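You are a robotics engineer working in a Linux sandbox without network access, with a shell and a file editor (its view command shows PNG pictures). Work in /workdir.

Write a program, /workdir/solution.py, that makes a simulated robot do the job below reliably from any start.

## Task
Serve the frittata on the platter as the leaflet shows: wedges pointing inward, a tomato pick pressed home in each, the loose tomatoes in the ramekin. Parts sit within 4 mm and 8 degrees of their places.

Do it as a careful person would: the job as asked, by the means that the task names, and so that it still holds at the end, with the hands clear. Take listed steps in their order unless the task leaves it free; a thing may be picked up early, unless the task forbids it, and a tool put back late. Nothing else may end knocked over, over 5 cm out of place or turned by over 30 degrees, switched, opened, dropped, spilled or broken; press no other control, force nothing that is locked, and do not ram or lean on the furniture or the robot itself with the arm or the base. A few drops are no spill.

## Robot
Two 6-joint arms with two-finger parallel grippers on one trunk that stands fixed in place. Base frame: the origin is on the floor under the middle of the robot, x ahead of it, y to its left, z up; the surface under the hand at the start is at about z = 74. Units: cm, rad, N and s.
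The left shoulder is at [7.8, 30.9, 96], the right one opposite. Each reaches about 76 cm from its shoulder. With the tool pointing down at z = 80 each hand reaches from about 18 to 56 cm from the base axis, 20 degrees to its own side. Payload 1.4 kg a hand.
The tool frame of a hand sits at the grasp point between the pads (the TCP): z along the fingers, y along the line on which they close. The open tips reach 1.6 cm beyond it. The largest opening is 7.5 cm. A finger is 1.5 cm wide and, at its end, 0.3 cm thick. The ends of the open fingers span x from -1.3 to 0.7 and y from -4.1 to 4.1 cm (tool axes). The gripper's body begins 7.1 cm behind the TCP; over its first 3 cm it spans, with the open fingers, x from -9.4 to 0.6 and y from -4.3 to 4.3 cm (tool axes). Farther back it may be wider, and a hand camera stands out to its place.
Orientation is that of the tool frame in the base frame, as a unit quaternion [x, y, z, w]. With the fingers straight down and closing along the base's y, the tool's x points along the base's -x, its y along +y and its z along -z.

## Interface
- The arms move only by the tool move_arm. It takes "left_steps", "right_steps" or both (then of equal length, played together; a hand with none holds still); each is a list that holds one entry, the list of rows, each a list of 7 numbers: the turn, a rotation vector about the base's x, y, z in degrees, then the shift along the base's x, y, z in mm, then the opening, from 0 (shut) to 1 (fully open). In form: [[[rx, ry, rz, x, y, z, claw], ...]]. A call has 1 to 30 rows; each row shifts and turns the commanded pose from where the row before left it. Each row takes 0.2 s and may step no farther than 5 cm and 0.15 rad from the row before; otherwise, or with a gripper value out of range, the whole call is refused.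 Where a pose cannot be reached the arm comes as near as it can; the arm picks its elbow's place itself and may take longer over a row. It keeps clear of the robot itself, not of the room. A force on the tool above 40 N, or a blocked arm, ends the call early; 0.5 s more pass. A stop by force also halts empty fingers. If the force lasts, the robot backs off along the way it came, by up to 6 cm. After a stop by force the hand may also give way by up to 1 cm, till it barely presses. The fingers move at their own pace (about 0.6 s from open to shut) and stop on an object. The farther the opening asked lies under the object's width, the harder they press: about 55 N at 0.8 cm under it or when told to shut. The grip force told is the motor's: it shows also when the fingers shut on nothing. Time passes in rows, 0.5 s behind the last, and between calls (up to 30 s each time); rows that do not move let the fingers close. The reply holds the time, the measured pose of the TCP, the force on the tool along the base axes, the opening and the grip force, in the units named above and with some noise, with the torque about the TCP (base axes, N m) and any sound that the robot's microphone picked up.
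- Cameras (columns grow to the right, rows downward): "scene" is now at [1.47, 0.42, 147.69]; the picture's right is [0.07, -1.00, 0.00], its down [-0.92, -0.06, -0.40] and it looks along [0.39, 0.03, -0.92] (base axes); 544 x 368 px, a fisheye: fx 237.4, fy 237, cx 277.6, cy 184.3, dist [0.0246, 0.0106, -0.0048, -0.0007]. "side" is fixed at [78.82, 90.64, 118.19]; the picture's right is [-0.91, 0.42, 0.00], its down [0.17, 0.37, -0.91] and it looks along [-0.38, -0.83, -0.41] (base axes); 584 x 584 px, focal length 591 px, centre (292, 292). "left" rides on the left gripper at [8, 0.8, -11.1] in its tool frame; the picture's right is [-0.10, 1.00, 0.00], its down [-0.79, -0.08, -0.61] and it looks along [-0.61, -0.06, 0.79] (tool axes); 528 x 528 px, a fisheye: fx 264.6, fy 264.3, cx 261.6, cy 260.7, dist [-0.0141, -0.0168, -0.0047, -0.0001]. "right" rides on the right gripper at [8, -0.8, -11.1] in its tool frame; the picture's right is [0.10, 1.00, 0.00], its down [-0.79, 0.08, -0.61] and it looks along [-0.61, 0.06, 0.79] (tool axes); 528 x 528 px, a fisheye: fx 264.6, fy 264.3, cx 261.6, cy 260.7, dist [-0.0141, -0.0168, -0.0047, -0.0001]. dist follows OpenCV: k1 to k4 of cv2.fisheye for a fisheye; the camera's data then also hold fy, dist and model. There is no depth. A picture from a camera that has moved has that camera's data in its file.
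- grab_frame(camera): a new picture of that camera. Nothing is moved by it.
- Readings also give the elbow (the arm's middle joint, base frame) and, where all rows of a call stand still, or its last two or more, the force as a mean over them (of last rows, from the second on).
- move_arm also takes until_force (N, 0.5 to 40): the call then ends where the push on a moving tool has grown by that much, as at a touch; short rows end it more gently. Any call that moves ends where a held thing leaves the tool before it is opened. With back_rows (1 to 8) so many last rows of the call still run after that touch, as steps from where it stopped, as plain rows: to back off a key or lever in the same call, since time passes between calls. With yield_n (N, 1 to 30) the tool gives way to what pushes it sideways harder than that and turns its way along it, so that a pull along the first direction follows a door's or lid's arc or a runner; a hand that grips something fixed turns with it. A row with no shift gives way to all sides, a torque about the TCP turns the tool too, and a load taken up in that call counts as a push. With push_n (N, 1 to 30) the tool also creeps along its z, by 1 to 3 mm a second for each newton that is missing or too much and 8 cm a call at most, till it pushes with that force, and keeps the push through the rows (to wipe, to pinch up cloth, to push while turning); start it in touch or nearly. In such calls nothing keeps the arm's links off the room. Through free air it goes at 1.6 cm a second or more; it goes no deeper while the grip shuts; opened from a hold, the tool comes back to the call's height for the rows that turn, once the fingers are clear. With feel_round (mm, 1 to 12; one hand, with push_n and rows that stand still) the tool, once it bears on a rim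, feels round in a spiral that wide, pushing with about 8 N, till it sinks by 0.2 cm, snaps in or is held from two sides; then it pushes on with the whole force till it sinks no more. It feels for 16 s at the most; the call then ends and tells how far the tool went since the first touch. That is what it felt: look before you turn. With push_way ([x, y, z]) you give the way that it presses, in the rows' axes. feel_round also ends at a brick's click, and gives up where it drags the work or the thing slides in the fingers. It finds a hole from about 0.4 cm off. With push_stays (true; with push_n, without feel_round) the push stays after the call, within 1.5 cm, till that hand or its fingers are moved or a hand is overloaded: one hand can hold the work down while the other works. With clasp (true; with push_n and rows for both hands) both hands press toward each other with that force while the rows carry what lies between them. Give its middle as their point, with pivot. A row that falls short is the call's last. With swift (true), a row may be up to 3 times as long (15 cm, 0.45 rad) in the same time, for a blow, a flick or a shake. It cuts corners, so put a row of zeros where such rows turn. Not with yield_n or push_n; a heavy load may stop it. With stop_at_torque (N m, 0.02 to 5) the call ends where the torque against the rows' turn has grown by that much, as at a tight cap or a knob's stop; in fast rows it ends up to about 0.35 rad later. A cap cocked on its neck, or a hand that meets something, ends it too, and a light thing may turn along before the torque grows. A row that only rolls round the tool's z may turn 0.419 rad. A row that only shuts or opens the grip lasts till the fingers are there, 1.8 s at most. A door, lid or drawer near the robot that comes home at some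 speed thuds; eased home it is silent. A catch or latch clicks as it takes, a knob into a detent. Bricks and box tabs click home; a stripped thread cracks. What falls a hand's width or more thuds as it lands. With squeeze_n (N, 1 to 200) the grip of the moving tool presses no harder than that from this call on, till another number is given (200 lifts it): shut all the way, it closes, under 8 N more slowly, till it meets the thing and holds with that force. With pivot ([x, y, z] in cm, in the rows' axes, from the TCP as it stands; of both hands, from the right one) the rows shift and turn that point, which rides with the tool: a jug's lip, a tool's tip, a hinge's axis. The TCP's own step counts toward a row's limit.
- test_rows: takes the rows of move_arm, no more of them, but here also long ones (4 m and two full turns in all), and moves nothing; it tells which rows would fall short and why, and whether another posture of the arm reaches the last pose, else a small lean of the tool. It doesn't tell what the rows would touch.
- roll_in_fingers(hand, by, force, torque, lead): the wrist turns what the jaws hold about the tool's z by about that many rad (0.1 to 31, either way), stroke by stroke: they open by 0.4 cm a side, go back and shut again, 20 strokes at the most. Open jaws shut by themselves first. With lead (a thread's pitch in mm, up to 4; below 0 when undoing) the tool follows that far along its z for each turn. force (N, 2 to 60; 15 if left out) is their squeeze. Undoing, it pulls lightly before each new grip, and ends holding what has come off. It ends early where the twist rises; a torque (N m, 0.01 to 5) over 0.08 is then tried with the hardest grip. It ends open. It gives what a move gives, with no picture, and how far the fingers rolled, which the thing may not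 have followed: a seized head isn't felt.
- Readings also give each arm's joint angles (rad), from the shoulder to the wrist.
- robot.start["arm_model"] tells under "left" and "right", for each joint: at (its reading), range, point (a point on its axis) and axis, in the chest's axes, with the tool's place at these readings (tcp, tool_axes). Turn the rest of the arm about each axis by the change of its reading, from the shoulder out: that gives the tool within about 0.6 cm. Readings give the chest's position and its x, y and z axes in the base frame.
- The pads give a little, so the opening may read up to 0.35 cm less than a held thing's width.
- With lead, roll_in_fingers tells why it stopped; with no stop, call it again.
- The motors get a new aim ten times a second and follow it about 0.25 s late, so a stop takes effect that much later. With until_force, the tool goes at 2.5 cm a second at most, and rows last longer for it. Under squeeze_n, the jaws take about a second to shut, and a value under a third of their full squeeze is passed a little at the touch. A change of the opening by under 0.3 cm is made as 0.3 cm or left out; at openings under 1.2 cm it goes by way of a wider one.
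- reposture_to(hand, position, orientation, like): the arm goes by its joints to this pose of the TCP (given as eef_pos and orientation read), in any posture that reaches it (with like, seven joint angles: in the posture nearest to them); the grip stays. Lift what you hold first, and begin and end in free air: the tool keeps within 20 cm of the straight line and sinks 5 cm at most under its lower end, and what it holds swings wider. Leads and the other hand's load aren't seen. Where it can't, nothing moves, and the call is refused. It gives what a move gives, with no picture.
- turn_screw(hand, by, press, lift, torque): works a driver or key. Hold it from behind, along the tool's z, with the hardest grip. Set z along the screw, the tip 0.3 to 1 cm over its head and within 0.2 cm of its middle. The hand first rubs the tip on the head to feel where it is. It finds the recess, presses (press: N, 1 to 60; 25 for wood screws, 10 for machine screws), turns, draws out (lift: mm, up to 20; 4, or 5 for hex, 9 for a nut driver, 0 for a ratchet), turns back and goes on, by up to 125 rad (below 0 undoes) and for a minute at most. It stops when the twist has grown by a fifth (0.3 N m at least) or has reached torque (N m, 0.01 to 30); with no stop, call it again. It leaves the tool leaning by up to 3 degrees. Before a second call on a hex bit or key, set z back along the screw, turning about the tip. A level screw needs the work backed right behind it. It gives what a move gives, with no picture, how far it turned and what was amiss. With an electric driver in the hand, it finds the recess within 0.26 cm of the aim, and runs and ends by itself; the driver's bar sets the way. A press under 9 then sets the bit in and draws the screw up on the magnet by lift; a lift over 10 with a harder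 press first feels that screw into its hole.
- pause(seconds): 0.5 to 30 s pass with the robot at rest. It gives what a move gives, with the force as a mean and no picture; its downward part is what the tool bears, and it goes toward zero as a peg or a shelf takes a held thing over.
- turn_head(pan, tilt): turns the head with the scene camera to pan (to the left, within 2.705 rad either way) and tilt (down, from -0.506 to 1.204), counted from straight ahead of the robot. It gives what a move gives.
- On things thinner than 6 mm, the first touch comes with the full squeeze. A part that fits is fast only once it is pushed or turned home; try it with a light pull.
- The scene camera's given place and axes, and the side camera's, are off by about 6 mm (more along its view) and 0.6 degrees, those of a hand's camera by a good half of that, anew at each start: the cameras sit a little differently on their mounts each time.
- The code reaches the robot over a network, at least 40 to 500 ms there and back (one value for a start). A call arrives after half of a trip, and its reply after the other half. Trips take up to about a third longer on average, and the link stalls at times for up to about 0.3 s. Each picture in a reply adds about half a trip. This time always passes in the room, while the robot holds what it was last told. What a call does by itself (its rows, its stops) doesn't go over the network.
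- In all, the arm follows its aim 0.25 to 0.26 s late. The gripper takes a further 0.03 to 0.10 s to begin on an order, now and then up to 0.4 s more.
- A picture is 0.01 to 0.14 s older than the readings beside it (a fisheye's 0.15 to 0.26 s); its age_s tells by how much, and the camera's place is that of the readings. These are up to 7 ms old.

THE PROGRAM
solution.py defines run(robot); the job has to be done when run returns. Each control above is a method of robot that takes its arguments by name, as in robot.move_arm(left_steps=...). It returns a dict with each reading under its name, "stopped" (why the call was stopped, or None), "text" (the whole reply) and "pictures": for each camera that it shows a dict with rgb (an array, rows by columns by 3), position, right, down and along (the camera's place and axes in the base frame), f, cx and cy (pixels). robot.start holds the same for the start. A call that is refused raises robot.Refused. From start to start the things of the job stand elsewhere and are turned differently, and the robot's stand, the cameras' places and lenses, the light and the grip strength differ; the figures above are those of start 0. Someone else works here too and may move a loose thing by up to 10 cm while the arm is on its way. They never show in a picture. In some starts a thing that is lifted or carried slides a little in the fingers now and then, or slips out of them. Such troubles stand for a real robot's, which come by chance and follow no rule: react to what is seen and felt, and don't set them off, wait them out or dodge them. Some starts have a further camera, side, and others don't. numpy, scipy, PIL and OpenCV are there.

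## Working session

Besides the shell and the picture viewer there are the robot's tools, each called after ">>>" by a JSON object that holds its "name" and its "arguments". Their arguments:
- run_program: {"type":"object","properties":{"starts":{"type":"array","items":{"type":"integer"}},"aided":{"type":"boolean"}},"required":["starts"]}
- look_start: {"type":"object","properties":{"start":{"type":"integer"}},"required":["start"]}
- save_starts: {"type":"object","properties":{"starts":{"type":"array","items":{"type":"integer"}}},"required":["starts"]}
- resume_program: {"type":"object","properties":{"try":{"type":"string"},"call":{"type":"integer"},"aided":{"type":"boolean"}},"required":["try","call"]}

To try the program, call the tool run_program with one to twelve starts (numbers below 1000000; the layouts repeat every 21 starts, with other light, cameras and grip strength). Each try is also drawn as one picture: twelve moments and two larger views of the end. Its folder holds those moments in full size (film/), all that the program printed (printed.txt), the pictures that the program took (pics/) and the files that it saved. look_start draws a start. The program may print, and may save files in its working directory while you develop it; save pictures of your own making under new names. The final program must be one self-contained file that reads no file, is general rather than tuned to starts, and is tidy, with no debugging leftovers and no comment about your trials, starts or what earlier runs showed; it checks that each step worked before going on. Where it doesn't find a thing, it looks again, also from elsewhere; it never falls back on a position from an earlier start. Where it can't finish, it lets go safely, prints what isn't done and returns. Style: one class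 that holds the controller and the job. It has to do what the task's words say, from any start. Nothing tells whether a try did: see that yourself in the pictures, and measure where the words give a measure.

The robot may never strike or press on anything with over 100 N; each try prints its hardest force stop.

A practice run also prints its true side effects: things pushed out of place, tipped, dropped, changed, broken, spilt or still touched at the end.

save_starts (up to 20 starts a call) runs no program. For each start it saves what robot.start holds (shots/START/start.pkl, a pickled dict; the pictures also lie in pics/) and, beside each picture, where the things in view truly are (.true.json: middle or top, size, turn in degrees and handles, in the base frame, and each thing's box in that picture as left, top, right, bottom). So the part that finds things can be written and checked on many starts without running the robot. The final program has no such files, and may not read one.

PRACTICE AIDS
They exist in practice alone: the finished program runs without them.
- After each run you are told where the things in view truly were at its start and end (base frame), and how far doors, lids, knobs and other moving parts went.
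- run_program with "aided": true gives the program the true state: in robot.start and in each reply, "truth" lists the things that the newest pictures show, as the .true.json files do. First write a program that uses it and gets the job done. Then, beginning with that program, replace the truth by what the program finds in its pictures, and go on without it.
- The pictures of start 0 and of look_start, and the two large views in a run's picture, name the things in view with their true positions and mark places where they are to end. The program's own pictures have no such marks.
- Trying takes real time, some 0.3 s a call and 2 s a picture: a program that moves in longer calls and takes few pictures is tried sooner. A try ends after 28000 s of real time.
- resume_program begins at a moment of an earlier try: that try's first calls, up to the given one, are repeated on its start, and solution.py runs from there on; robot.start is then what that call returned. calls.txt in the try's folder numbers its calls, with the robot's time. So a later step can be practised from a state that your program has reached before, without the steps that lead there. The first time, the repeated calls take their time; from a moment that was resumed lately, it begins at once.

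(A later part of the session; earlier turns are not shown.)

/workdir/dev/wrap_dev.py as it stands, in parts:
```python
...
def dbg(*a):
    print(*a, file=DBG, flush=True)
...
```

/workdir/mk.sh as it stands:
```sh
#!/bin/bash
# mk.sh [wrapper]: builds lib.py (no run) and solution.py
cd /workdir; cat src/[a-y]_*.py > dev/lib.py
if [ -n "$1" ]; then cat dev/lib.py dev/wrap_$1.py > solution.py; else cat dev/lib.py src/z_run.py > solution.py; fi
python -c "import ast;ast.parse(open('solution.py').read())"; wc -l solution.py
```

```bash
cd /workdir; cat src/d_plan.py | head -c 29000
```

```text
# ---------------------------------------------------------------- planning

HOVER = 4.5
TILTS = deg(np.r_[-45:30:7.5, 30:48:4, 49:60:2])
FLIPS = np.array([0, np.pi])
RIM_GAP = 2.0
CORNERS = 3.85
FLARE = deg(15)


def strain(arm, q):
    """What speaks against postures for coming near a joint's stop or the end of the reach; infinite beyond it.

    A plan that is made with an empty hand keeps some room for how the grasp turns out.
    """
    room = joint_room(arm, q) + 0.05 * bool(arm.load)
    return np.where(room < 0, np.inf, 12 * np.maximum(0.25 - room, 0) ** 2 + 5 * np.maximum(0.8 - q[..., 2], 0) ** 2)


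def crowding(room):
    return np.where(room < 0.05, np.inf, 6 * np.maximum(0.8 - room, 0) ** 2)


def raised(arm, tool, height):
    """The pose from which the hand comes down to this one. A wedge comes tip first, past the ramekin's flaring rim."""
    if not arm.load:
        return backed(tool, height)
    return shifted(tool, height * (UP + 0.3 * (arm.load.kind == "wedge") * rot(tool) @ arm.held[:3, 0]))


def entry_strain(arm, tools):
    above = strain(arm, joint_angles(arm, backed(tools, HOVER)))
    return strain(arm, joint_angles(arm, tools)) + 0.3 * (np.minimum(above, 10) if arm.load else above)


def entry_room(scene, arm, tools, gaps):
    """The least room around the hand on its way down to these poses; the fingertips alone rule out most of them."""
    gaps = gaps + np.zeros(len(tools))
    room = room_around(scene, hand_points(tools, gaps, FINGER_ENDS)).min(-1)
    for height in 0, 1, 2.5:
        k = room > -0.1
        room[k] = np.minimum(room[k], clearance(scene, arm, joint_angles(arm, backed(tools[k], height)), gaps[k]) + 0.15 * height)
    return room


def without(scene, *things):
    return Record(things=but(scene.things, *things), field=scene.field, lane=scene.lane)


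def cheapest(costs, surcharge):
    """The index and the total of the best choice, where the surcharge is too slow to be reckoned for all."""
    order = np.argsort(costs)[:np.isfinite(costs).sum()]
    best, least = None, np.inf
    for first in range(0, len(order), 200):
        chunk = order[first:first + 200]
        if costs[chunk[0]] >= least - 0.05:
            break
        totals = costs[chunk] + surcharge(chunk)
        if totals.min() < least:
            best, least = chunk[totals.argmin()], totals.min()
    return best, least


def on_its_side(thing):
    return thing.kind == "wedge" and abs(thing.pose[2, 2]) < 0.6


def tip_angle(held):
    """How far a held pick's tip points from the fingers' way toward the camera."""
    return np.arctan2(-held[..., 0, 2], -held[..., 2, 2])


def pinches_slice(held):
    """Whether fingers that close on a pick's tomato would meet the slice under it first."""
    x, y, z = np.moveaxis(apply(held, ring(1.33, -1.28, 24)), -1, 0)
    front, back = (np.interp(-z, -FINGER[:, 0], FINGER[:, i]) for i in (1, 2))
    return ((np.abs(y) > 1.1) & (z < 1.7) & (x < front + 0.1) & (x > back - 0.1)).any(-1)


def grasps(thing):
    """Poses of the tool that take hold of a thing, its width there, the openings to come with, and what speaks against each."""
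    at, banks, shallow = pos(thing.pose), deg(np.arange(-32, 33, 8)), 0
    if thing.kind == "ramekin":
        around, spare, flip, skew, bank, tilt = grid(deg(np.arange(0, 360, 15)), [2.2], FLIPS, deg([-30, -15, 0, 15, 30]), 2 * banks[2:-2], TILTS)
        seats = pose(about(2, around) @ about(0, -FLARE), at + 3.8 * polar(around + np.pi / 2) + 2.2 * UP)
        widths, costs = 0.4, (skew / 0.3) ** 2 + (bank / 0.25) ** 2
    elif on_its_side(thing):
        spare, flip, skew, bank, tilt = grid([1.9], FLIPS, deg([-12, 0, 12]), banks[1:-1], TILTS)
        seats = pose(about(2, heading(thing.pose[:3, 2]) + np.pi / 2), apply(thing.pose, [2.1, 0.7 * np.sign(thing.pose[2, 1]), 0]))
        widths, costs = 2.5, (skew / 0.25) ** 2 + (bank / 0.22) ** 2
    elif thing.kind == "wedge":
        # A wedge is safest between its two corners. Its tapered sides may slide out; there the fingers bear with
        # that edge of theirs which is nearest to the wide end.
        along, rise, spare, flip, skew, bank, tilt = grid([0.6, 1.4, 2.3, CORNERS], [0, 0.4], [1.4, 2.3], FLIPS, deg([-10, 0, 10]), banks[1:-1], TILTS)
        edges = apply(placed(tool_rotation(flip, 0 * bank, tilt), PAD, (rise - 0.1)[:, None] * UP), FINGER_EDGES)
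        high, low = (np.where(edges[..., 2] < level, edges[..., 0], -9).max(1) for level in (1.1, 0.1))
        bearing = np.where(along < CORNERS, high, np.mean(edges[..., 0], 1, where=edges[..., 2] < 1.1))
        seats = thing.pose @ pose(np.eye(3), np.c_[along - bearing, 0 * along, rise - 0.1])
        widths = 2.85 + 0.56 * along
        costs = (skew / 0.2) ** 2 + (bank / 0.22) ** 2 + rise + (along < CORNERS) * (2 + (along - 1.4) ** 2 + 2 * (high - low) ** 2)
    elif thing.kind == "tomato":
        rise, shallow, spare, flip, skew, bank, tilt = grid([0, 0.2, 0.35], [0, 1], [0.8, 1.6], FLIPS, deg(np.arange(-90, 90, 10)), banks, TILTS)
        seats, widths, costs = pose(np.eye(3), at + rise[:, None] * UP), 2.3, (bank / 0.4) ** 2 + (rise / 0.25) ** 2
    else:
        # A pick is taken by its tomato or else by its slice. On the thin stick the fingers would land with their full squeeze.
        spot, rise, spare, flip, skew, bank, tilt = grid(range(4), [0, 0.25], [0.9, 1.7], FLIPS, deg(np.arange(-40, 41, 10)), banks, TILTS)
        along, shallow, widths, costs = np.array([[0, 0, 2.3, 0], [0.3, 0, 2.3, 0.3], [0.2, 1, 2.3, 4], [-0.6, 0, 2.62, 2]])[spot].T
        skew *= 1 + thing.pose[2, 2] ** 2
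        seats = pose(about(2, heading(thing.pose[:3, 2])), at + np.outer(along, thing.pose[:3, 2]) + rise[:, None] * UP)
        costs = costs + (bank / 0.4) ** 2
    tools = seats @ placed(tool_rotation(flip + skew, bank, tilt), PAD + np.outer(shallow, FINGERTIP - PAD), np.zeros(3))
    if thing.kind == "pick":
        lift = np.maximum(TABLE + 0.03 - hand_points(tools, widths + spare, HAND[HAND[:, 2] > 1.5])[..., 2].min(1), 0)
        tools, rise = shifted(tools, np.outer(lift, UP)), rise + lift
        held = inverse(tools) @ thing.pose
        costs += (held[:, 1, 2] / 0.25) ** 2 + np.where(rise < 0.55, (rise / 0.25) ** 2, np.inf) + 2 * (along >= 0) * pinches_slice(held)
    return Record(tools=tools, widths=widths + 0 * spare, gaps=widths + spare, costs=costs + 3 * shallow + 0.5 * (tilt - 0.25) ** 2)


def has_shifted(thing, before):
    """Whether a thing lies so differently that a grasp does not fit any more; a pick's lean does not matter."""
    tilt = 5 * (thing.kind != "pick")
    return norm(twist_to(before, thing.pose) * [tilt, tilt, 5, 1, 1, 1]) > 1.2


def plan_grasp(scene, arm, thing, places=None, limit=np.inf):
    """The best grasp from which the thing can go to one of the places; with none given, a pick is to be pivoted."""
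    options = grasps(thing)
    costs = options.costs + entry_strain(arm, options.tools)
    able = costs < limit
    tools, gaps, costs = options.tools[able], options.gaps[able], costs[able]
    holds, ends = inverse(thing.pose) @ tools, tools.copy()
    if places:
        onward = np.full(len(tools), np.inf)
        for frame, cost in zip(places.frames, places.costs):
            totals = cost + strain(arm, joint_angles(arm, frame @ holds))
            ends[totals < onward], onward = frame @ holds[totals < onward], np.minimum(onward, totals)
        costs = costs + onward
    elif thing.kind == "pick":
        held = inverse(holds)
        costs[(tip_angle(held) < deg(40)) | (tip_angle(held) > MOST_TIP_ANGLE - deg(8)) | (np.abs(held[:, 1, 2]) > 0.3) | (norm(pos(held) - PAD) > 0.45)] = np.inf

    def surcharge(k):
        extra = crowding(entry_room(scene, arm, tools[k], gaps[k]))
        if thing.kind != "wedge":
            # The fingers are shut once above the grasp.
            extra += crowding(room_around(scene, hand_points(backed(tools[k], HOVER), 0.0, FINGER_ENDS)).min(-1) + 0.4)
        if places and places.firm:
            free = np.isfinite(extra)
            extra[free] += crowding(entry_room(without(scene, thing), arm, ends[k[free]], gaps[k[free]]) + 0.1)
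        return extra

    best, cost = cheapest(np.where(costs < limit, costs, np.inf), surcharge)
    return None if cost >= limit else Record(arm=arm, thing=thing, tool=tools[best], gap=gaps[best], width=options.widths[able][best], cost=cost)


def choice(frames, costs=0.0, firm=True):
    """Places to which a thing may go; if they are not firm, there are more of their kind."""
    return Record(frames=frames, costs=costs + np.zeros(len(frames)), firm=firm)


def plan_release(scene, arm, places):
    """The best of the places for what the hand holds, and how wide to open there."""
    place, spare = grid(np.arange(len(places.frames)), [1.8, 1.2, 0.7])
    tools = places.frames[place] @ inverse(arm.held)
    costs = places.costs[place] + entry_strain(arm, tools) + 0.5 * (1.8 - spare) ** 2
    costs += 0.7 * np.abs(joint_angles(arm, shifted(tools, HOVER * UP)) - arm.reading).max(1)
    best, cost = cheapest(costs, lambda k: crowding(entry_room(scene, arm, tools[k], arm.gap + spare[k]) + 0.1))
    return None if best is None else Record(frame=places.frames[place[best]], gap=arm.gap + spare[best], cost=cost)


def on_platter(platter, angle, radius, height):
    return platter.pose @ pose(about(2, angle), radius * polar(angle) + height * UP)


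def slots(platter):
    return on_platter(platter, (np.arange(6) + 0.5) * SECTOR, WEDGE_PLACE, FLOOR + 1.3)


def nearest_slot(platter, wedge):
    return min(slots(platter), key=lambda slot: norm(pos(slot) - pos(wedge.pose)))


def ramekin_places(platter):
    return choice(on_platter(platter, deg(np.arange(0.0, 360, 10)), 0, FLOOR))


def tomato_places(arm, platter, ramekin, tomatoes):
    """Places in the ramekin beside the tomatoes there: the leaflet's square, from the far side, and as low as can be."""
    angle, drop = grid(deg(np.arange(0, 360, 15)), [0.1, 0.5, 0.9, 1.3, 1.8])
    spots = pos(ramekin.pose) + 1.75 * polar(angle + heading(platter.pose[:3, 0])) + (1.58 + drop[:, None]) * UP
    costs = 0.6 * drop ** 2 + 2 * np.sin(2 * angle) ** 2 - 0.15 * (norm(spots[:, :2] - arm.base[:2]) - norm(pos(ramekin.pose)[:2] - arm.base[:2]))
    for tomato in tomatoes:
        away = spots - pos(tomato.pose)
        costs += np.where(norm(away) < 2.4, np.inf, 4 * np.maximum(2.5 - norm(away[:, :2]), 0) ** 2)
    spot, yaw, bank, tilt = grid(np.flatnonzero(np.isfinite(costs)), deg(np.arange(-60, 61, 20)), deg([-15, 0, 15]), deg(np.arange(10, 46, 7)))
    rotations = tool_rotation(heading(pos(ramekin.pose) - arm.base) + yaw, bank, tilt)
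    return choice(pose(rotations @ rot(arm.held), spots[spot]), costs[spot] + bank ** 2)


def levelled(thing):
    """The rotation nearest to the thing's in which it lies at rest."""
    axis = thing.pose[:3, 2]
    if thing.kind == "pick":
        return turn_between(axis, polar(heading(axis)) - 0.08 * UP) @ rot(thing.pose)
    if on_its_side(thing):
        faces = SHAPES["wedge"][0].planes[:, :3] @ rot(thing.pose).T
        return turn_between(faces[faces[:, 2].argmin()], -UP) @ rot(thing.pose)
    return turn_between(axis, UP * np.sign(axis[2])) @ rot(thing.pose)


def topples(thing):
    """Whether a thing that is let go in this pose falls over."""
    return thing.kind in ("wedge", "pick") and norm(twist_to(thing.pose, pose(levelled(thing), pos(thing.pose)))) > deg(16)


def ways_to_lie(thing):
    """The rotations in which a thing may be laid down, and what speaks against each.

    A wedge on its side is best leant so far that it falls flat, once the face with its hole is known.
    """
    level = levelled(thing)
    if on_its_side(thing) and thing.hole_seen:
        leant = turn(np.outer(deg([62, 54]), np.cross(level[:, 2], UP))) @ level
        return np.array([*leant, level, rot(thing.pose)]), np.array([0, 1, 8, 14])
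    return np.array([level, rot(thing.pose)]), np.array([0, 8])


def spare_places(scene, arm, user, thing, count=3):
    """Free places on the table where an arm can lay a thing so that it is handy for the arm that is to use it."""
    x, y = grid(np.arange(25, 68, 2.0), np.arange(-50, 53, 2.0))
    spots, scene, size = np.c_[x, y, TABLE + 0 * x], without(scene, thing), norm(corners(thing)).max()
    low, high = (room_around(scene, spots[:, None] + np.vstack([ring(0, z, 1), ring(size / 2, z, 8), ring(size, z, 16)])).min(1) for z in (0.6, 2.5))
    costs = np.where(low < 0.9, 400, 0.5 * (5.1 - high) ** 2) + 0.02 * norm(spots - pos(thing.pose)) + 2 * (x < 26)
    for base, weight in (arm.base, 0.3), (user.base, 1.5):
        costs += weight * (np.maximum(np.abs(norm(spots[:, :2] - base[:2]) - 38) - 4, 0) / 4) ** 2
    costs += np.interp(norm(spots[:, None] - scene.lane).min(1) - RIM - size, [1.6, 2, 3.5, 5.5], [200, 4, 1, 0])
    best = np.argsort(costs)[:min(4 * count, max((costs < 400).sum(), 1)):4]
    ways, drawbacks = ways_to_lie(thing)
    spot, yaw, way = grid(best, deg(np.arange(0, 360, 15)), range(len(ways)))
    rotations = about(2, yaw) @ ways[way]
    frames = pose(rotations, spots[spot] + (0.03 - (rotations[:, 2] @ corners(thing).T).min(1))[:, None] * UP)
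    # A wedge that lies crosswise can be taken from either end; a pick is best taken from beyond its tip.
    outward = heading(spots[spot] - user.base)
    off = {"wedge": wrap(heading(rotations[:, :, 0]) + np.pi / 2 - outward, np.pi),
           "pick": wrap(heading(rotations[:, :, 2]) - outward)}.get(thing.kind, 0)
    return choice(frames, costs[spot] - costs[best[0]] + 2 * off ** 2 + drawbacks[way], firm=False)


# How a long thing is swung: its long axis, the spot on it that is pushed, the point that it swings about,
# how far beside the spot the fingertips come down, and at which heights from it.
SHOVES = {"wedge": (0, -2.6, 2.7, 2.6, (0, 0.6)), "pick": (2, -3.1, 5.6, 0.85, (-0.4,))}


def plan_shove(scene, arm, thing):
    """A push with the shut fingertips that swings the tip of a wedge or a pick round to where it can be taken."""
    axis, spot, hinge, beside, rises = SHOVES[thing.kind]
    level = placed(about(2, heading(thing.pose[:3, axis])), [spot, 0, 0], pos(thing.pose) + spot * thing.pose[:3, axis])
    yaw, bank, tilt = grid(heading(pos(thing.pose) - arm.base) + deg(np.arange(-90, 91, 15)), deg([-30, -15, 0, 15, 30]), TILTS)
    plans = []
    for side, sweep, rise in itertools.product((1, -1), (1.5, 3), rises):
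        start, end = apply(level, [[spot, beside * side, rise], [spot, -sweep * side, rise]])
        swing = placed(about(2, side * np.arctan((sweep + 1) / (hinge - spot))), [hinge, 0, 0], [hinge, 0, 0])
        after = level @ swing @ inverse(level) @ thing.pose
        starts, ends = (placed(tool_rotation(yaw, bank, tilt), FINGERTIP, point) for point in (start, end))
        off = wrap(heading(after[:3, axis]) - heading(pos(after) - arm.base), np.pi)
        costs = entry_strain(arm, starts) + entry_strain(arm, ends) + bank ** 2 + 0.5 * tilt ** 2 + 2 * off ** 2
        costs += 0.3 * (norm(pos(after) - arm.base) - norm(pos(thing.pose) - arm.base))
        costs += 3 * max(1.5 - room_around(without(scene, thing), apply(after, corners(thing)).clip([0, -99, TABLE + 2])).min(), 0)
        best, cost = cheapest(costs, lambda k: crowding(entry_room(scene, arm, starts[k], 0.0))
                              + crowding(entry_room(without(scene, thing), arm, ends[k], 0.0)))
        if best is not None:
            plans.append(Record(thing=thing, start=starts[best], end=ends[best], after=after, cost=cost))
    return min(plans, key=lambda plan: plan.cost, default=None)


def workplace(scene, arms, platter):
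    """A place for the platter at which both arms reach all over it."""
    spots = np.stack(grid(np.arange(41.5, 50, 0.5), platter.pose[1, 3] + np.arange(-3, 3.1, 0.5), [TABLE]), -1)
    fixed = without(scene, platter, *(thing for thing in scene.things if thing.kind not in FIXTURES))
    room = room_around(fixed, spots[:, None] + ring(RIM, 1, 48)).min(1)
    costs = 8 * np.maximum(2 - room, 0) ** 2 + 0.02 * sum(norm(spots - arm.base) ** 2 for arm in arms)
    return spots[costs.argmin()]


def plan_slide(scene, arm, platter, way):
    """The best pinch on the rim with which a hand can draw the platter along a way, or else push it."""
    behind, off, flip, lean, tilt = grid(FLIPS, deg(np.arange(-12, 13, 3)), FLIPS, deg([0, 10, 20, 30]), deg(np.arange(-40, 41, 10)))
    around = heading(way) + behind + off
    seats = pose(about(2, around - np.pi / 2) @ about(0, -lean), pos(platter.pose) + 14.12 * polar(around) + 1.03 * UP)
    tools = seats @ placed(tool_rotation(flip, 0 * flip, tilt), FINGERTIP, np.zeros(3))
    costs = entry_strain(arm, tools) + entry_strain(arm, shifted(tools, way)) + 3 * (lean - 0.45) ** 2 + tilt ** 2 + 20 * off ** 2 + behind
    around_it = without(scene, platter, *(thing for thing in scene.things if rides(platter, thing)))
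    best, cost = cheapest(costs, lambda k: crowding(0.15 + np.minimum(entry_room(scene, arm, tools[k], RIM_GAP),
                                                                      entry_room(around_it, arm, shifted(tools[k], way), RIM_GAP))))
    return None if best is None else Record(arm=arm, tool=tools[best], cost=cost)


PEG = np.array([0.1, 0.0, 0.7])
PEG_RADIUS = 3.1
# A pick is turned in the fingers until its tip leans by this much from their way. Beyond the most, the helping hand has no room.
TIP_ANGLE, MOST_TIP_ANGLE = deg(41), deg(132)


def peg_poses(tool, held, rotation, angles, backs=0.0):
    """Poses of the helping hand whose shut fingertips lie across the stick of a held pick at these angles, or so far short of it."""
    angles, backs = np.broadcast_arrays(np.atleast_1d(angles), backs)
    offsets = PEG_RADIUS * np.stack([np.sin(angles), np.full(len(angles), -held[1, 2]), np.cos(angles)], -1)
    return placed(rotation, PEG + np.outer(backs, UP), apply(tool, pos(held) + offsets))


def plan_pivot(scene, arm, helper):
    """Where the two hands meet to turn a pick: the holding hand's pose and the helping hand's rotation."""
    spots = np.stack(grid(np.arange(34, 45, 2), np.arange(-16, 1, 2), TABLE + np.arange(10, 20)), -1)
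    yaw = heading(spots - helper.base)
    tools = placed(tool_rotation(yaw + np.pi / 2, 0 * yaw, deg(10) + 0 * yaw), PAD, spots)
    rotations = about(2, yaw) @ about(1, deg(-65)) @ about(2, -np.pi / 2) @ DOWNWARD
    pegs = joint_angles(helper, np.array([peg_poses(tool, arm.held, rotation, deg([150, 90, 30])) for tool, rotation in zip(tools, rotations)]))
    q = joint_angles(arm, tools)
    costs = strain(arm, q) + strain(helper, pegs).max(1) + 0.15 * spots[:, 2] + 0.004 * norm(spots[:, :2] - [41, -6]) ** 2
    swept = PAD + np.vstack([ring(4, 0, 12)[:, [0, 2, 1]]])
    best, _ = cheapest(costs, lambda k: crowding(np.minimum(clearance(scene, arm, q[k], arm.gap, swept),
                                                            clearance(scene, helper, pegs[k], 0.0).min(1)) - 1.5))
    if best is None:
        raise RuntimeError("no room to turn the pick")
    return tools[best], rotations[best]


def pick_places(wedge, held):
    """Poses of a held pick that stands pressed home in a wedge."""
    upright = turn_between(held[:3, 2], UP) @ rot(held)
    return choice(pose(about(2, deg(np.arange(0, 360, 6))) @ upright, apply(wedge.pose, PICK_SEAT)))


def off_midline(thing, held):
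    """How far the middle of a held thing, where the pads touch it, lies to one side of the tool's axis."""
    axis = {"wedge": held[:3, 0], "pick": held[:3, 2]}.get(thing.kind, np.zeros(3))
    return held[1, 3] + axis[1] * (axis @ (PAD - pos(held)))


def centred(arm, thing, held):
    """The pose of a thing in the hand, kept near the middle between the fingers, where good pictures have shown that to be."""
    aside = off_midline(thing, held) - np.median(arm.midlines)
    return held if thing.kind == "ramekin" else shifted(held, [0, np.clip(aside, -0.08, 0.08) - aside, 0])


def squared(ramekin, tool):
    """The pose into which the pads turn a ramekin, so that its wall lies flat between them."""
    pad, closing = apply(tool, PAD), tool[:3, 1]
    normal = rot(ramekin.pose) @ (polar(heading(apply(inverse(ramekin.pose), pad))) - np.tan(FLARE) * UP)
    return placed(turn_between(normal, closing * np.sign(closing @ normal)), pad, pad) @ ramekin.pose


def load_points(arm):
    """The corners of what the hand holds, in the tool's frame."""
    if arm.load:
        return apply(arm.held, np.vstack([part.points[::1 + len(part.points) // 20] for part in arm.load.parts]))
    return None


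def detours(arm, start, goal):
    """Lists of postures that end at the goal: the direct way first, then higher ones and ones nearer to the robot."""
    def lifted(q, up, back):
        return joint_angles(arm, shifted(tool_pose(arm, q), up * UP - back * polar(q[0])))

    yield [goal]
    for up, back in ((3, 0), (6, 0), (6, 6), (12, 4), (16, 14)):
        yield [lifted((start + goal) / 2, up, back), goal]
        yield [lifted(start, up, back), lifted(goal, up, back), goal]
        yield [lifted(start, up, back), lifted((start + goal) / 2, up + 3, back + 8), lifted(goal, up, back), goal]


def postures(start, stations):
    return np.vstack([np.linspace(a, b, int(3 + np.abs(b - a).max() / 0.03)) for a, b in zip([start, *stations], stations)])


def plan_way(scene, arm, start, goal, gap):
    """Postures that lead to the goal clear of everything: the first of the usual ways that does, or the best one bent at random."""
    load, random, ends = load_points(arm), np.random.default_rng(), np.array([start, goal])
    at_ends, room = clearance(scene, arm, ends, gap, load) - 0.15, min(-0.15, joint_room(arm, ends).min() - 0.02)

    def lack(stations, wanted=2.0, slope=0.3):
        """By how much each posture falls short of the wanted clearance, which is less near a crowded end."""
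        path = postures(start, stations)
        needed = (at_ends + slope * norm(pos(tool_pose(arm, path))[:, None] - pos(tool_pose(arm, ends)))).min(1).clip(None, wanted)
        return np.maximum(needed - clearance(scene, arm, path, gap, load), 0) + 10 * np.maximum(room - joint_room(arm, path), 0)

    ways = []
    for stations in detours(arm, start, goal):
        ways.append((norm(lack(stations)), stations))
        if ways[-1][0] == 0:
            return stations
    least, best = min((way for way in ways if len(way[1]) == 4), key=lambda way: way[0])
    for _ in range(400):
        bend = random.normal(0, random.choice([0.05, 0.15]), (4, 6)) * random.integers(0, 2, (4, 1)) * [[1], [1], [1], [0]]
        least, best = min((least, best), (norm(lack(best + bend)), best + bend), key=lambda way: way[0])
        if least < 0.2:
            break
    if lack(best, 0.8, 0.05).max() > 0.1:
        raise RuntimeError("no free way for the %s arm" % arm.name)
    return best


def viewpoint(scene, arm, point, earlier=(), wanted=UP, distances=(6, 10)):
    """A posture from which the hand's camera looks at a point, from another side than the earlier views did."""
    yaw, bank, tilt, aside, ahead = grid(heading(point - arm.base) + deg(np.arange(-100, 101, 20)), deg([-30, -15, 0, 15, 30]),
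                                         deg(np.arange(-30, 46, 15)), [2.5, 7], distances)
    tools = placed(tool_rotation(yaw, bank, tilt), np.c_[aside, 0 * aside, ahead], point)
    q, sights = joint_angles(arm, tools), unit(pos(tools @ arm.seat) - point)
    costs = 4 * (1 - sights @ wanted) + 0.3 * np.abs(q - arm.reading).max(1) + 0.05 * ahead + strain(arm, q)
    costs[pos(tools)[:, 2] - point[2] < 0.6 * distances[0]] = np.inf
    for view in earlier:
        costs += 3 * np.exp(-(norm(sights - unit(pos(view.eye) - point)) / 0.45) ** 2)
    between = np.stack(grid([0.0, -2], [-2, 0, 2], [1.5, -1]), -1)
    best, _ = cheapest(costs, lambda k: crowding(clearance(scene, arm, q[k], FULL_GAP, between) - 1.2))
    if best is None:
        raise RuntimeError("no place to look from")
    return q[best]


def in_place(things, platter, thing):
    """Whether a thing is where the leaflet shows it; a wedge is set anew for less than would undo that."""
    served = [other for other in things if other.home]
    if thing.kind == "tomato":
        spots = [apply(inverse(other.pose), pos(thing.pose)) for other in served if other.kind == "ramekin"]
        return any(norm(spot[:2]) < 2.8 and spot[2] < 2.6 for spot in spots)
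    if thing.kind == "pick":
        return False
    # The ramekin is centred by its ring as soon as it stands on the floor, and a bare wedge is trued up when it is pierced.
    places, tolerance = ramekin_places(platter).frames, 0.45
    if thing.kind == "wedge":
        places, tolerance = slots(platter), (0.2 if pierced(thing) else 0.26) + 0.015 * thing.tries + 0.06 * thing.home
    errors = np.array([twist_to(place, thing.pose) for place in places])
    return bool(((norm(errors[:, 3:5]) < tolerance) & (np.abs(errors[:, 5]) < 0.4) & (norm(errors[:, :3]) < deg(6))).any())


def rides(platter, thing):
    return thing is not platter and norm(apply(inverse(platter.pose) @ thing.pose, corners(thing))[:, :2]).max() < RIM


def rim_gap(thing, places):
    """How near the platter's rim comes to a thing if the platter is at these places."""
    return norm((apply(thing.pose, corners(thing))[:, None] - places)[..., :2]).min() - RIM


def in_the_way(thing, lane):
    return rim_gap(thing, lane[-1]) < 1.2 or rim_gap(thing, lane) < min(rim_gap(thing, lane[0]) - 1, 0.5)
```

```bash
cd /workdir; cat dev/wrap_dev.py; cat dev/off.py; cat lg.sh tk.sh rs.sh; ls runs | tail -30; df -h . | tail -1
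```

```text
import pickle, copy, os, json, time, glob, traceback, sys
np.set_printoptions(precision=2, suppress=True, linewidth=220)
DBG = None
def dbg(*a):
    print(*a, file=DBG, flush=True)
class Counting:
    def __init__(s, robot, n): s.r, s.n, s.start, s.Refused, s.truth, s.clock = robot, n, robot.start, robot.Refused, [], 0
    def __getattr__(s, name):
        f = getattr(s.r, name)
        def call(**k):
            r = f(**k); s.n += 1; s.clock = r.get("clock", s.clock)
            if r.get("truth"): s.truth = r["truth"]
            for ln in r["text"].split("\n"):
                if name != "grab_frame" and not ln.startswith(('clock', 'left_', 'right_', 'chest', 'head pan', 'left joints allow', 'right joints allow', 'stops so far')): dbg('   TEXT', s.n, ln[:200])
            return r
        return call
def yawd(T): return round(float(np.degrees(heading(T[:3, 0]))), 1)
class Dev(FrittataServer):
    def say(s, *a): dbg('[%d %.0fs]' % (s.robot.n, s.robot.clock), *a)
    def truth_of(s, t):
        m = [u for u in s.robot.truth if u['name'].split()[-1] == t.kind]
        if not m: return ''
        u = min(m, key=lambda u: norm(np.array(u['centre']) - pos(t.pose)))
        return 'true %s %s/%s' % (u['centre'], u['yaw'], u['tilt'])
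    def overlay(s, view, tag):
        k = 1.5; im = cv2.resize((255 * (view.rgb[..., ::-1] / 255.) ** .75).astype(np.uint8), None, fx=k, fy=k, interpolation=cv2.INTER_CUBIC)
        for t in s.scene.things + [a.load for a in s.arms if a.load]:
            for part in t.parts:
                P, _ = outline(part, apply(inverse(t.pose), pos(view.eye)))
                for p in project(view, apply(t.pose, P))[::2]: cv2.circle(im, tuple(np.int32((p.clip(-999, 2000) * k - .5) * 16)), 12, (255, 255, 0), -1, cv2.LINE_AA, 4)
        os.makedirs('ov', exist_ok=True); cv2.imwrite('ov/%04d_%s.jpg' % (s.robot.n, tag), im)
    def observe(s, arm, focus=(), loose=(), *a, **k):
        before = [t.pose for t in focus]; held = arm.held; s.seen = None
        state = copy.deepcopy(dict(arms=s.arms, things=s.scene.things, focus=focus, loose=loose, platter=s.platter))
        try: return super().observe(arm, focus, loose, *a, **k)
        finally:
            v = s.seen; s.overlay(v, arm.name[0])
            os.makedirs('obs', exist_ok=True); pickle.dump((state, arm.name, s.pic, s.robot.truth), open('obs/%04d.pkl' % s.robot.n, 'wb'))
            s.say('  obs', arm.name[0], 'slack', v.slack * 1e3, *['| %s %s %s d%s m%.2f/%d %s' % (t.kind, pos(t.pose), yawd(t.pose), twist_to(b, t.pose) * [57, 57, 57, 1, 1, 1], t.match, t.due, s.truth_of(t)) for t, b in zip(focus, before)],
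                  *(['| HELD %s at %s d%s m%.2f/%d b%.0f %s' % (pos(arm.held), pos(true_pose(arm) @ arm.held), twist_to(held, arm.held) * [57, 57, 57, 1, 1, 1], arm.load.match, arm.load.due, np.degrees(tip_angle(arm.held)), s.truth_of(arm.load))] if arm.load else []))
    def inspect(s, arm, thing, *a):
        b = thing.pose; s.views = []; s.pics = []; state = copy.deepcopy(dict(arms=s.arms, things=s.scene.things, platter=s.platter, thing=thing))
        try: super().inspect(arm, thing, *a)
        finally:
            os.makedirs('ins', exist_ok=True); pickle.dump((state, arm.name, s.pics, [v.way for v in s.views], s.robot.truth), open('ins/%04d.pkl' % s.robot.n, 'wb'))
            for i, v in enumerate(s.views): s.overlay(v, 'i%d' % i)
            L = inverse(s.platter.pose) @ thing.pose; k = (np.floor(heading(pos(L)) / SECTOR) + .5) * SECTOR
            s.say('  INSPECT', thing.kind, 'd', twist_to(b, thing.pose) * [57, 57, 57, 1, 1, 1], 'm%.2f/%d' % (thing.match, thing.due), 'local', pos(L) @ about(2, k) - [9.08, 0, 2.1] if thing.kind == 'wedge' else pos(L), '%.0f' % np.degrees(wrap(heading(L[:3, 0]) - k)), 'platter', pos(s.platter.pose), yawd(s.platter.pose), 'elev', [round(np.degrees(np.arcsin(unit(pos(v.eye) - pos(thing.pose))[2]))) for v in s.views], *(['hole %.2f' % hole_evidence(s.views, thing.pose, but(s.scene.things, thing))] if thing.kind == 'wedge' and not pierced(thing) else [])); s.views = []
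    def sight_pick(s, arm):
        b = arm.held; s.views = []; s.pics = []; state = copy.deepcopy(dict(arms=s.arms, things=s.scene.things))
        try: super().sight_pick(arm)
        finally:
            arm.load.pose = s.views[0].tool @ arm.held; v = s.views[1]; v.slack = v.arm.slack; v.tool, v.eye = mounted(v, v.arm.flaws)
            for i, v in enumerate(s.views): s.overlay(v, 's%d' % i)
            os.makedirs('two', exist_ok=True); pickle.dump((state, s.pics, s.robot.truth), open('two/%04d.pkl' % s.robot.n, 'wb'))
            s.say('  SIGHT', pos(arm.held), 'b%.0f->%.0f' % tuple(np.degrees([tip_angle(b), tip_angle(arm.held)])), 'y%.2f' % arm.held[1, 2], 'at', pos(arm.load.pose), 'tilt %.0f' % np.degrees(np.arccos(arm.load.pose[2, 2])), s.truth_of(arm.load), 'hs', v.slack * 1e3)
    def line(s, arm, goal, *a, **k):
        super().line(arm, goal, *a, **k)
        if arm.load and arm.load.kind == 'pick': s.say('  line lack', pos(goal @ arm.held) - pos(true_pose(arm) @ arm.held), s.reply[arm.name + '_ft_force'])
    def look(s, arm):
        s.pic = s.robot.grab_frame(camera=arm.name)["pictures"][arm.name]; s.pics = getattr(s, 'pics', [])[-4:] + [s.pic]; s.seen = make_view(s.pic, arm, s.other(arm)); arm.reading = s.seen.reading; s.views = getattr(s, 'views', [])[-4:] + [s.seen]; return s.seen
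    def follow(s, arms, paths, touching=False, **k):
        pre = [dict(hand=a.name, n=s.robot.n, q0=a.reading, c0=a.command, w0=a.way, t0=true_angles(a), goal=np.array(p)[-1], rows=len(p), touching=touching) for a, p in zip(arms, paths)]
        try: super().follow(arms, paths, touching, **k)
        finally:
            with open('follow.pkl', 'ab') as f:
                for a, d in zip(arms, pre): pickle.dump(dict(d, q1=a.reading, c1=a.command, w1=a.way, t1=true_angles(a), F=s.reply[a.name + '_ft_force'], loads=joint_loads(a, a.reading)), f)
    def send(s, arms, commands, **k):
        r = super().send(arms, commands, **k)
        if getattr(s, 'pressing', 0): a = arms[0]; s.say('  press', s.reply[a.name + '_ft_force'], apply(true_pose(a), pos(a.held)))
        if getattr(s, 'verbose', 0):
            a = arms[0]; J = jacobian(a, a.reading, FINGERTIP); dq = a.command - a.reading
            s.say('   send', a.name[0], apply(true_pose(a), FINGERTIP), 'dq', dq * 1e3, 'F', np.linalg.lstsq(J[:3].T, dq * STIFFNESS, rcond=None)[0], s.reply[a.name + '_ft_force'], a.gap)
        return r
    def settle(s, arm, goal, *a, **k):
        n = s.robot.n; super().settle(arm, goal, *a, **k); p = a[1] if len(a) > 1 else PAD; s.say('  settle', arm.name[0], s.robot.n - n, apply(goal, p) - apply(true_pose(arm), p))
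    def fingers(s, arm, gap, *a):
        super().fingers(arm, gap, *a); s.say('  fingers %.2f' % gap, *a, (arm.gap, arm.squeeze))
    def find_hole(s, arm, wedge):
        s.views = []
        try: super().find_hole(arm, wedge)
        finally:
            for i, v in enumerate(s.views): s.overlay(v, 'h%d' % i)
            s.say('  HOLE', [hole_evidence(s.views, wedge.pose @ pose(about(0, a), np.zeros(3)), but(s.scene.things, wedge)) for a in FLIPS], wedge.hole_seen, wedge.pose[:3, 2], 'm%.2f' % wedge.match)
    def press_home(s, arm):
        s.pressing = True
        try: super().press_home(arm)
        finally: s.pressing = False
    def take_up(s, g):
        R = rot(g.tool) @ DOWNWARD; bank = np.arcsin(R[2, 1]); yaw = heading(R[:, 1]) - np.pi / 2; m = (about(2, yaw) @ about(0, bank)).T @ R
        s.say('TAKE', g.arm.name, g.thing.kind, pos(g.thing.pose), 'gap %.1f cost %.1f' % (g.gap, g.cost), 'ybt', np.degrees([wrap(yaw), bank, np.arctan2(m[2, 0], m[0, 0])]).round(), 'at', apply(inverse(g.thing.pose) @ g.tool, PAD), 'I' * g.thing.inspected); return super().take_up(g)
    def choose_release(s, arm, places):
        r = super().choose_release(arm, places); s.say('  release', pos(r.frame), yawd(r.frame), 'gap %.1f cost %.1f' % (r.gap, r.cost)); return r
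    def tr(s, tag=''):
        s.robot.grab_frame(camera='scene'); T = s.robot.truth; p = [u for u in T if 'platter' in u['name']][0]; a = np.radians(p['yaw'] + 90); out = []
        for u in T:
            d = np.array(u['centre']) - p['centre']
            if 'wedge' in u['name'] and norm(d[:2]) < 13:
                k = int(np.floor((heading(d) - a) / SECTOR)) % 6; mid = (k + .5) * SECTOR + a; out.append((k, *((d @ about(2, mid))[:2] - [9.08, 0]).round(1).tolist(), round(np.degrees(wrap(np.radians(u['yaw']) - mid)))))
        s.say('TR', tag, p['centre'], p['yaw'], sorted(out))
    def save(s):
        for a in s.arms: a.seen = None
        d = {k: v for k, v in vars(s).items() if k not in ('robot', 'seen', 'pic', 'reply', 'views', 'pics')}; d['scene'] = Record(things=s.scene.things, field=None, lane=s.scene.lane); d['reply'] = {k: v for k, v in s.reply.items() if k != 'pictures'}
        if getattr(s, 'field_id', None) != id(s.scene.field):
            s.field_id = id(s.scene.field); s.field_file = d['field_file'] = os.path.abspath('field%d.npy' % s.robot.n); np.save(s.field_file, s.scene.field.astype(np.float16))
        os.makedirs('ck', exist_ok=True); pickle.dump((s.robot.n, d), open('ck/%04d.pkl' % s.robot.n, 'wb'))
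for name in ('pivot', 'pierce', 'true_up', 'slide_platter', 'shove', 'seek', 'survey', 'recover', 'lay_aside', 'set_down', 'park'):
    def make(name):
        def f(s, *a, **k):
            s.say(name.upper()); return getattr(FrittataServer, name)(s, *a, **k)
        return f
    setattr(Dev, name, make(name))
def run(robot):
    global DBG
    DBG = open('dbg.txt', 'w'); cfg = json.load(open('/workdir/dev/cfg.json')); t0 = time.time()
    if robot.start["clock"] > 0.5:
        n, d = pickle.load(open(cfg['resume'], 'rb')); s = Dev.__new__(Dev); vars(s).update(d); s.robot = Counting(robot, n)
        s.checked = False; s.searches = getattr(s, 'searches', Counter())
        s.scene.field = np.load(s.field_file).astype(np.float32); s.field_id = id(s.scene.field)
        for t in s.scene.things: t.parts = PIERCED_WEDGE if pierced(t) else SHAPES[t.kind]
        for t in s.scene.things: t.hole_seen = False; t.overturned = getattr(t, 'overturned', False); t.inspected = getattr(t, 'inspected', False)
        for a in s.arms: a.midlines = getattr(a, 'midlines', [0.0]); a.amends = getattr(a, 'amends', np.zeros((6, 3)))
        for a in s.arms: a.rival = arm_spheres(s.other(a), joint_angles(s.other(a), HOME[s.other(a).name]))
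        if n == 48: s.scene.lane = np.linspace(pos(s.platter.pose), workplace(s.scene, s.arms, s.platter), 12)
    else:
        s = Dev(Counting(robot, 0)); s.begin(); s.say('found', {k: len(s.all(k)) for k in COUNTS}, pos(s.platter.pose), yawd(s.platter.pose), s.scene.lane[-1])
    import builtins; old = builtins.print
    def both(*a, **k):
        if 'file' not in k: s.say('PRINT', *a)
        old(*a, **k)
    globals()['print'] = both
    try:
        if cfg.get('script'): exec(open(cfg["script"]).read(), dict(globals(), s=s))
        else:
            for i in range(cfg.get('steps', 200)):
                s.save(); s.say('STEP', i, {k: len(s.all(k, home=True)) for k in ORDER}, sum(map(pierced, s.scene.things)), 'real %.0f' % (time.time() - t0))
                if not s.step(): break
                if sum(s.failures.values()) > cfg.get('fails', 99): break
            s.save(); [s.withdraw(a) for a in s.arms]; s.report(); s.tr('end')
        s.save()
    except Exception:
        dbg(traceback.format_exc()); old(traceback.format_exc()[-700:])
    old('calls', s.robot.n, [len(s.all(k, home=True)) for k in ORDER[:3]], sum(map(pierced, s.scene.things)), 'real %.0f' % (time.time() - t0))
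import sys,glob,pickle,json,time,copy; sys.path.insert(0,'/workdir'); sys.path.insert(0,'/workdir/dev')
from lib import *
from tl import sheet
np.set_printoptions(precision=2,suppress=True,linewidth=200)
def load(n):
    f=sorted(glob.glob(f'/workdir/runs/01[2-5]_start{n}/log.pkl'))[-1]; D=pickle.load(open(f,'rb'))
    arms=[read_arm(D['start'],h) for h in HANDS]; views=[]; truth=[]
    for d in D['log']:
        for a,st in zip(arms,d['arms']): vars(a).update({k:st[k] for k in('seat','reading','way','gap')})
        i=HANDS.index(d['hand']); views.append(make_view(d['pic'],arms[i],arms[1-i])); truth+=d.get('truth') or []
    for f in glob.glob(f'/workdir/shots/{n}/pics/*.true.json'): truth+=json.load(open(f))['things']
    T=[]
    for t in truth:
        if not any(norm(np.array(t['centre'])-u['centre'])<1 and t['name']==u['name'] for u in T): T.append(t)
    return D,arms,views,T
def gam(rgb): return (255*(np.clip(rgb[...,::-1],0,255)/255.)**.75).astype(np.uint8)
def ortho(views,z=0,res=.15,med=True,box=(16,90,-64,70)):
    P=np.stack(np.meshgrid(np.arange(box[1],box[0],-res),np.arange(box[3],box[2],-res),[TABLE+z],indexing='ij'),-1)[:,:,0]; S=0;W=1e-9
    for v in views:
        px,seen=in_sight(v,P); d=P-pos(v.eye); w=(seen*(-d[...,2]/norm(d)**3*1e3)**2)[...,None]; S=S+w*sample(v.rgb,px); W=W+w
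    return gam(S/W)
def draw(v,things=(),sight=(),k=2,mask=True):
    im=cv2.resize(gam(v.rgb),None,fx=k,fy=k,interpolation=cv2.INTER_CUBIC)
    if mask:
        m=cv2.resize((v.depth<1e3).astype(np.uint8),im.shape[1::-1],interpolation=0); im[cv2.morphologyEx(m,cv2.MORPH_GRADIENT,np.ones((2,2)))>0]=(255,0,255)
    for part,T in parts_of(things):
        P,_=outline(part,apply(inverse(T),pos(v.eye))); cv2.polylines(im,[np.int32((project(v,apply(T,P)).clip(-2000,2000)*k-.5)*16)],True,(255,255,0),1,cv2.LINE_AA,4)
    for *_,s in sight:
        if s.view is v:
            for g,st,e in zip(s.pixels,s.strength,misses(s)[0]): cv2.circle(im,tuple(np.int32((g*k-.5)*16)),20,(0,255,0) if st>.08 and abs(e)<1.2 else (0,0,255),-1,cv2.LINE_AA,4)
    return im

def topview(views,things,z=1.9,res=.12,box=(16,86,-60,56)):
    im=ortho(views,z,res,box=box)
    for t in things:
        for part in SHAPES[t.kind]:
            P=apply(t.pose,part.points); uv=np.c_[(box[3]-P[:,1]),(box[1]-P[:,0])]/res; cv2.polylines(im,[cv2.convexHull(np.int32(uv*16))],True,(255,255,0) if t.pose[2,2]>.98 or t.kind!='wedge' else (0,0,255),1,cv2.LINE_AA,4)
        cv2.putText(im,'%.2f'%t.match,(int((box[3]-t.pose[1,3])/res)+8,int((box[1]-t.pose[0,3])/res)-8),0,.4,(255,0,0),1,cv2.LINE_AA)
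    return im
#!/bin/bash
# lg.sh RUN [from call] [to call] [width]
f=/workdir/runs/$1/dbg.txt; [ -f $f ] || f=$(ls -d /workdir/runs/$1*/dbg.txt | tail -1)
sed 's/slack \[[^]]*\]//; s/  */ /g; s/\[ /[/g; s/ \]/]/g' $f | awk -v a=${2:-0} -v b=${3:-99999} '{ if (match($0,/^\[[0-9]+/)) n=substr($0,2,RLENGTH-1)+0; if (n>=a && n<=b) print }' | cut -c1-${4:-330}
#!/bin/bash
# tk.sh RUN: compact story of a run
/workdir/lg.sh $1 | grep "TAKE\|fingers\|PRINT\|TEXT\|SHOVE\|INSPECT\|SEEK\|SURVEY\|LAY_ASIDE\|SLIDE" | python3 -c "
import sys,re
out=''
for l in sys.stdin:
    n=re.match(r'\[(\d+)',l); n=n[1] if n else ''
    if 'TAKE' in l:
        m=re.search(r'TAKE (.)\w+ (\w+) \[(\S+) (\S+) (\S+)\] gap \S+ cost (\S+)',l); out+='\n%s %s %s (%.0f,%.0f,%.1f) c%s'%(n,m[1],m[2],*map(float,m.groups()[2:5]),m[6]); k=0
    elif 'fingers' in l:
        m=re.search(r'\((\S+), (\S+)\)',l)
        if float(m[2])>0.45 or len(re.findall(r'200',l)): out+=' %s/%s'%m.groups() if float(m[2])>0.45 else ' o'
    elif 'INSPECT' in l:
        m=re.search(r'INSPECT (\w+).*m(\S+)/\d+ local \[(\S+) (\S+) (\S+)\] (\S+)',l); out+=' I(%s %s %s %s)'%m.groups()[2:] if m[1]=='wedge' and abs(float(m[3]))<3 else ' I'
    elif 'PRINT' in l: out+=' !%s:%s'%(n,l.split('PRINT')[1].replace('trying again: ','').replace('; the commanded pose is now the measured one','').strip()[:60])
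    elif 'TEXT' in l: out+=' '+(l.split('heard:')[1].strip() if 'heard' in l else 'T')
    else: out+=' '+l.split()[-1]
print(out)"
#!/bin/bash
# rs.sh RUN CALL [steps] [fails] [script]
cd /workdir; f=$(ls -d runs/$1*/ck/$(printf %04d $2).pkl); echo "{\"resume\":\"/workdir/$f\",\"steps\":${3:-200},\"fails\":${4:-2},\"script\":\"$5\"}" > dev/cfg.json; cat dev/cfg.json; ./mk.sh dev
068_start21
068_start22
068_start23
068_start31
068_start32
068_start33
068_start36
068_start38
068_start48
068_start76
069_start100
069_start20
069_start22
069_start31
069_start32
069_start33
070_start22
070_start31
070_start32
070_start35
071_start100
072_start100
073_start100
073_start20
073_start22
073_start31
073_start32
073_start33
073_start35
073_start47
/dev/vda        252G   24G   58G  29% /
```

```bash
cd /workdir; cat > dev/k25.py <<'E'
import re,glob,numpy as np
np.set_printoptions(precision=1,suppress=True,linewidth=200)
for f in sorted(glob.glob('/workdir/runs/07[03]_start*/dbg.txt')):
    S={'l':[],'r':[]}; low=[]
    for l in open(f):
        m=re.match(r'\[(\d+) .*obs (.) slack \[([^\]]*)\]',l)
        if not m: continue
        s=np.array(m[3].split(),float); S[m[2]].append(s)
        for k,mm,d in re.findall(r'\| (\w+) \[[^\]]*\] \S+ d\[[^\]]*\] m(\S+)/(\d+)',l):
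            if float(mm)<0.6 and int(d)>16: low.append('%s%s:%s%s/%s'%(m[1],m[2],k[:3],mm,d))
    print(f.split('/')[-2],*[(h,len(v),np.sqrt(np.mean(np.square(v),0)),np.abs(v).max(0)) for h,v in S.items()],sep='\n   '); print('   ',*low)
E
python dev/k25.py | sed 's/array//g'
```

```text
numpy/_core/fromnumeric.py:3860: RuntimeWarning: Mean of empty slice.
  return _methods._mean(a, axis=axis, dtype=dtype,
numpy/_core/_methods.py:144: RuntimeWarning: invalid value encountered in scalar divide
  ret = ret.dtype.type(ret / rcount)
Traceback (most recent call last):
  File "/workdir/dev/k25.py", line 11, in <module>
    print(f.split('/')[-2],*[(h,len(v),np.sqrt(np.mean(np.square(v),0)),np.abs(v).max(0)) for h,v in S.items()],sep='\n   '); print('   ',*low)
                                                                        ~~~~~~~~~~~~~^^^
ValueError: zero-size array to reduction operation maximum which has no identity
```

```bash
cd /workdir; sed -i 's/for h,v in S.items()\]/for h,v in S.items() if v]/' dev/k25.py; python dev/k25.py | sed 's/array//g'
```

```text
070_start22
   ('l', 5, ([1.9, 1.1, 0.9, 1.6, 1. , 2.3]), ([3.2, 1.7, 1.2, 1.8, 1.4, 3.4]))
   
070_start31
   ('l', 6, ([1.8, 1.6, 0.7, 1.5, 2. , 1.6]), ([3.1, 2.5, 1.2, 2.3, 3.1, 2.9]))
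   
070_start32
   ('l', 5, ([1.5, 0.9, 0.6, 0.4, 1.8, 1. ]), ([2.4, 1.9, 1. , 0.6, 3. , 1.6]))
   
070_start35
   ('l', 5, ([2.2, 0.6, 1.2, 1.1, 1.7, 1. ]), ([3.2, 1.1, 2.1, 2. , 3.7, 1.3]))
   
073_start100
   ('l', 52, ([1.7, 1.5, 1.1, 1.1, 2.3, 1.8]), ([3.9, 3.8, 2.7, 2.7, 4.9, 4.8]))
   ('r', 62, ([1.8, 1.9, 1.3, 1.2, 2.3, 1.4]), ([4.3, 4.2, 2.9, 3.6, 5.6, 3.5]))
    223r:ram0.44/50 252r:ram0.45/53 692r:wed0.57/87
073_start20
   ('l', 82, ([3.4, 3.5, 2.6, 2.2, 5.2, 3.6]), ([ 9.5,  7.5,  7.1,  5.9, 10.8,  9.5]))
   ('r', 91, ([2.1, 1.9, 2. , 2. , 2.1, 2.3]), ([4.5, 6.3, 4.4, 5.2, 4.5, 5.9]))
    129r:pla0.57/47 131r:pla0.54/41 236r:tom0.50/24 251l:pla0.49/41 452l:wed0.51/70 509l:pla0.41/29 528r:wed0.44/25 1126l:pic0.48/56 1137l:pic0.40/55
073_start22
   ('l', 61, ([1.6, 1.6, 1.6, 1.3, 2.5, 2.2]), ([4.6, 4.4, 3.1, 3.5, 5.4, 5.4]))
   ('r', 66, ([2.2, 1.8, 1.5, 1.1, 2.3, 2.3]), ([4.6, 3.5, 3.4, 2.8, 4.9, 5.8]))
    111r:ram0.28/69 145r:ram0.56/48 192r:ram0.55/49 355l:wed0.35/88 499l:wed0.53/68 670l:wed0.58/69
073_start31
   ('l', 48, ([2.6, 1.4, 1.6, 1.7, 3.4, 2.2]), ([7.5, 3.3, 4.7, 6. , 7.1, 4.6]))
   ('r', 87, ([1.8, 1.5, 1.9, 1.3, 2.2, 1.8]), ([4.7, 3.6, 4.5, 3. , 4.9, 4.1]))
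    214r:ram0.49/45 517l:wed0.46/100 520l:wed0.56/100
073_start32
   ('l', 52, ([1.5, 1.3, 2. , 1.2, 2.3, 1.4]), ([3.6, 3. , 6.7, 2.9, 4.7, 3.6]))
   ('r', 74, ([1.8, 2.6, 1.3, 1.2, 2.6, 1.7]), ([4.8, 5.1, 4. , 3.1, 4.6, 6.8]))
    163r:ram0.55/65 165r:ram0.40/47 419l:wed0.55/100
073_start33
   ('l', 50, ([1.4, 2.7, 2. , 1.5, 2.5, 1.5]), ([4.1, 5.7, 4.6, 3.4, 6.1, 3.9]))
   ('r', 67, ([2.3, 1.8, 1.2, 1. , 1.9, 2. ]), ([5.2, 3.7, 2.5, 2.9, 3.4, 5.7]))
    330l:wed0.00/100
073_start35
   ('l', 38, ([1.9, 2.3, 2.4, 1.3, 3.2, 1.6]), ([5.4, 5.7, 5.2, 3. , 6.9, 4.2]))
   ('r', 80, ([1.7, 1.4, 1.6, 1. , 1.5, 1.4]), ([4. , 3.1, 4.2, 2.6, 3.5, 6. ]))
    112r:ram0.45/78 150r:ram0.56/54
073_start47
   ('l', 42, ([2.1, 3.3, 2.4, 1.7, 4.4, 2. ]), ([6. , 5.8, 4.9, 3.8, 9.3, 5.3]))
   ('r', 68, ([2.4, 2.3, 1.4, 1.3, 2.8, 1.9]), ([6.2, 4.7, 3.1, 2.9, 5.5, 4.4]))
    207r:ram0.44/43 345l:wed0.13/100 735r:wed0.55/108
```

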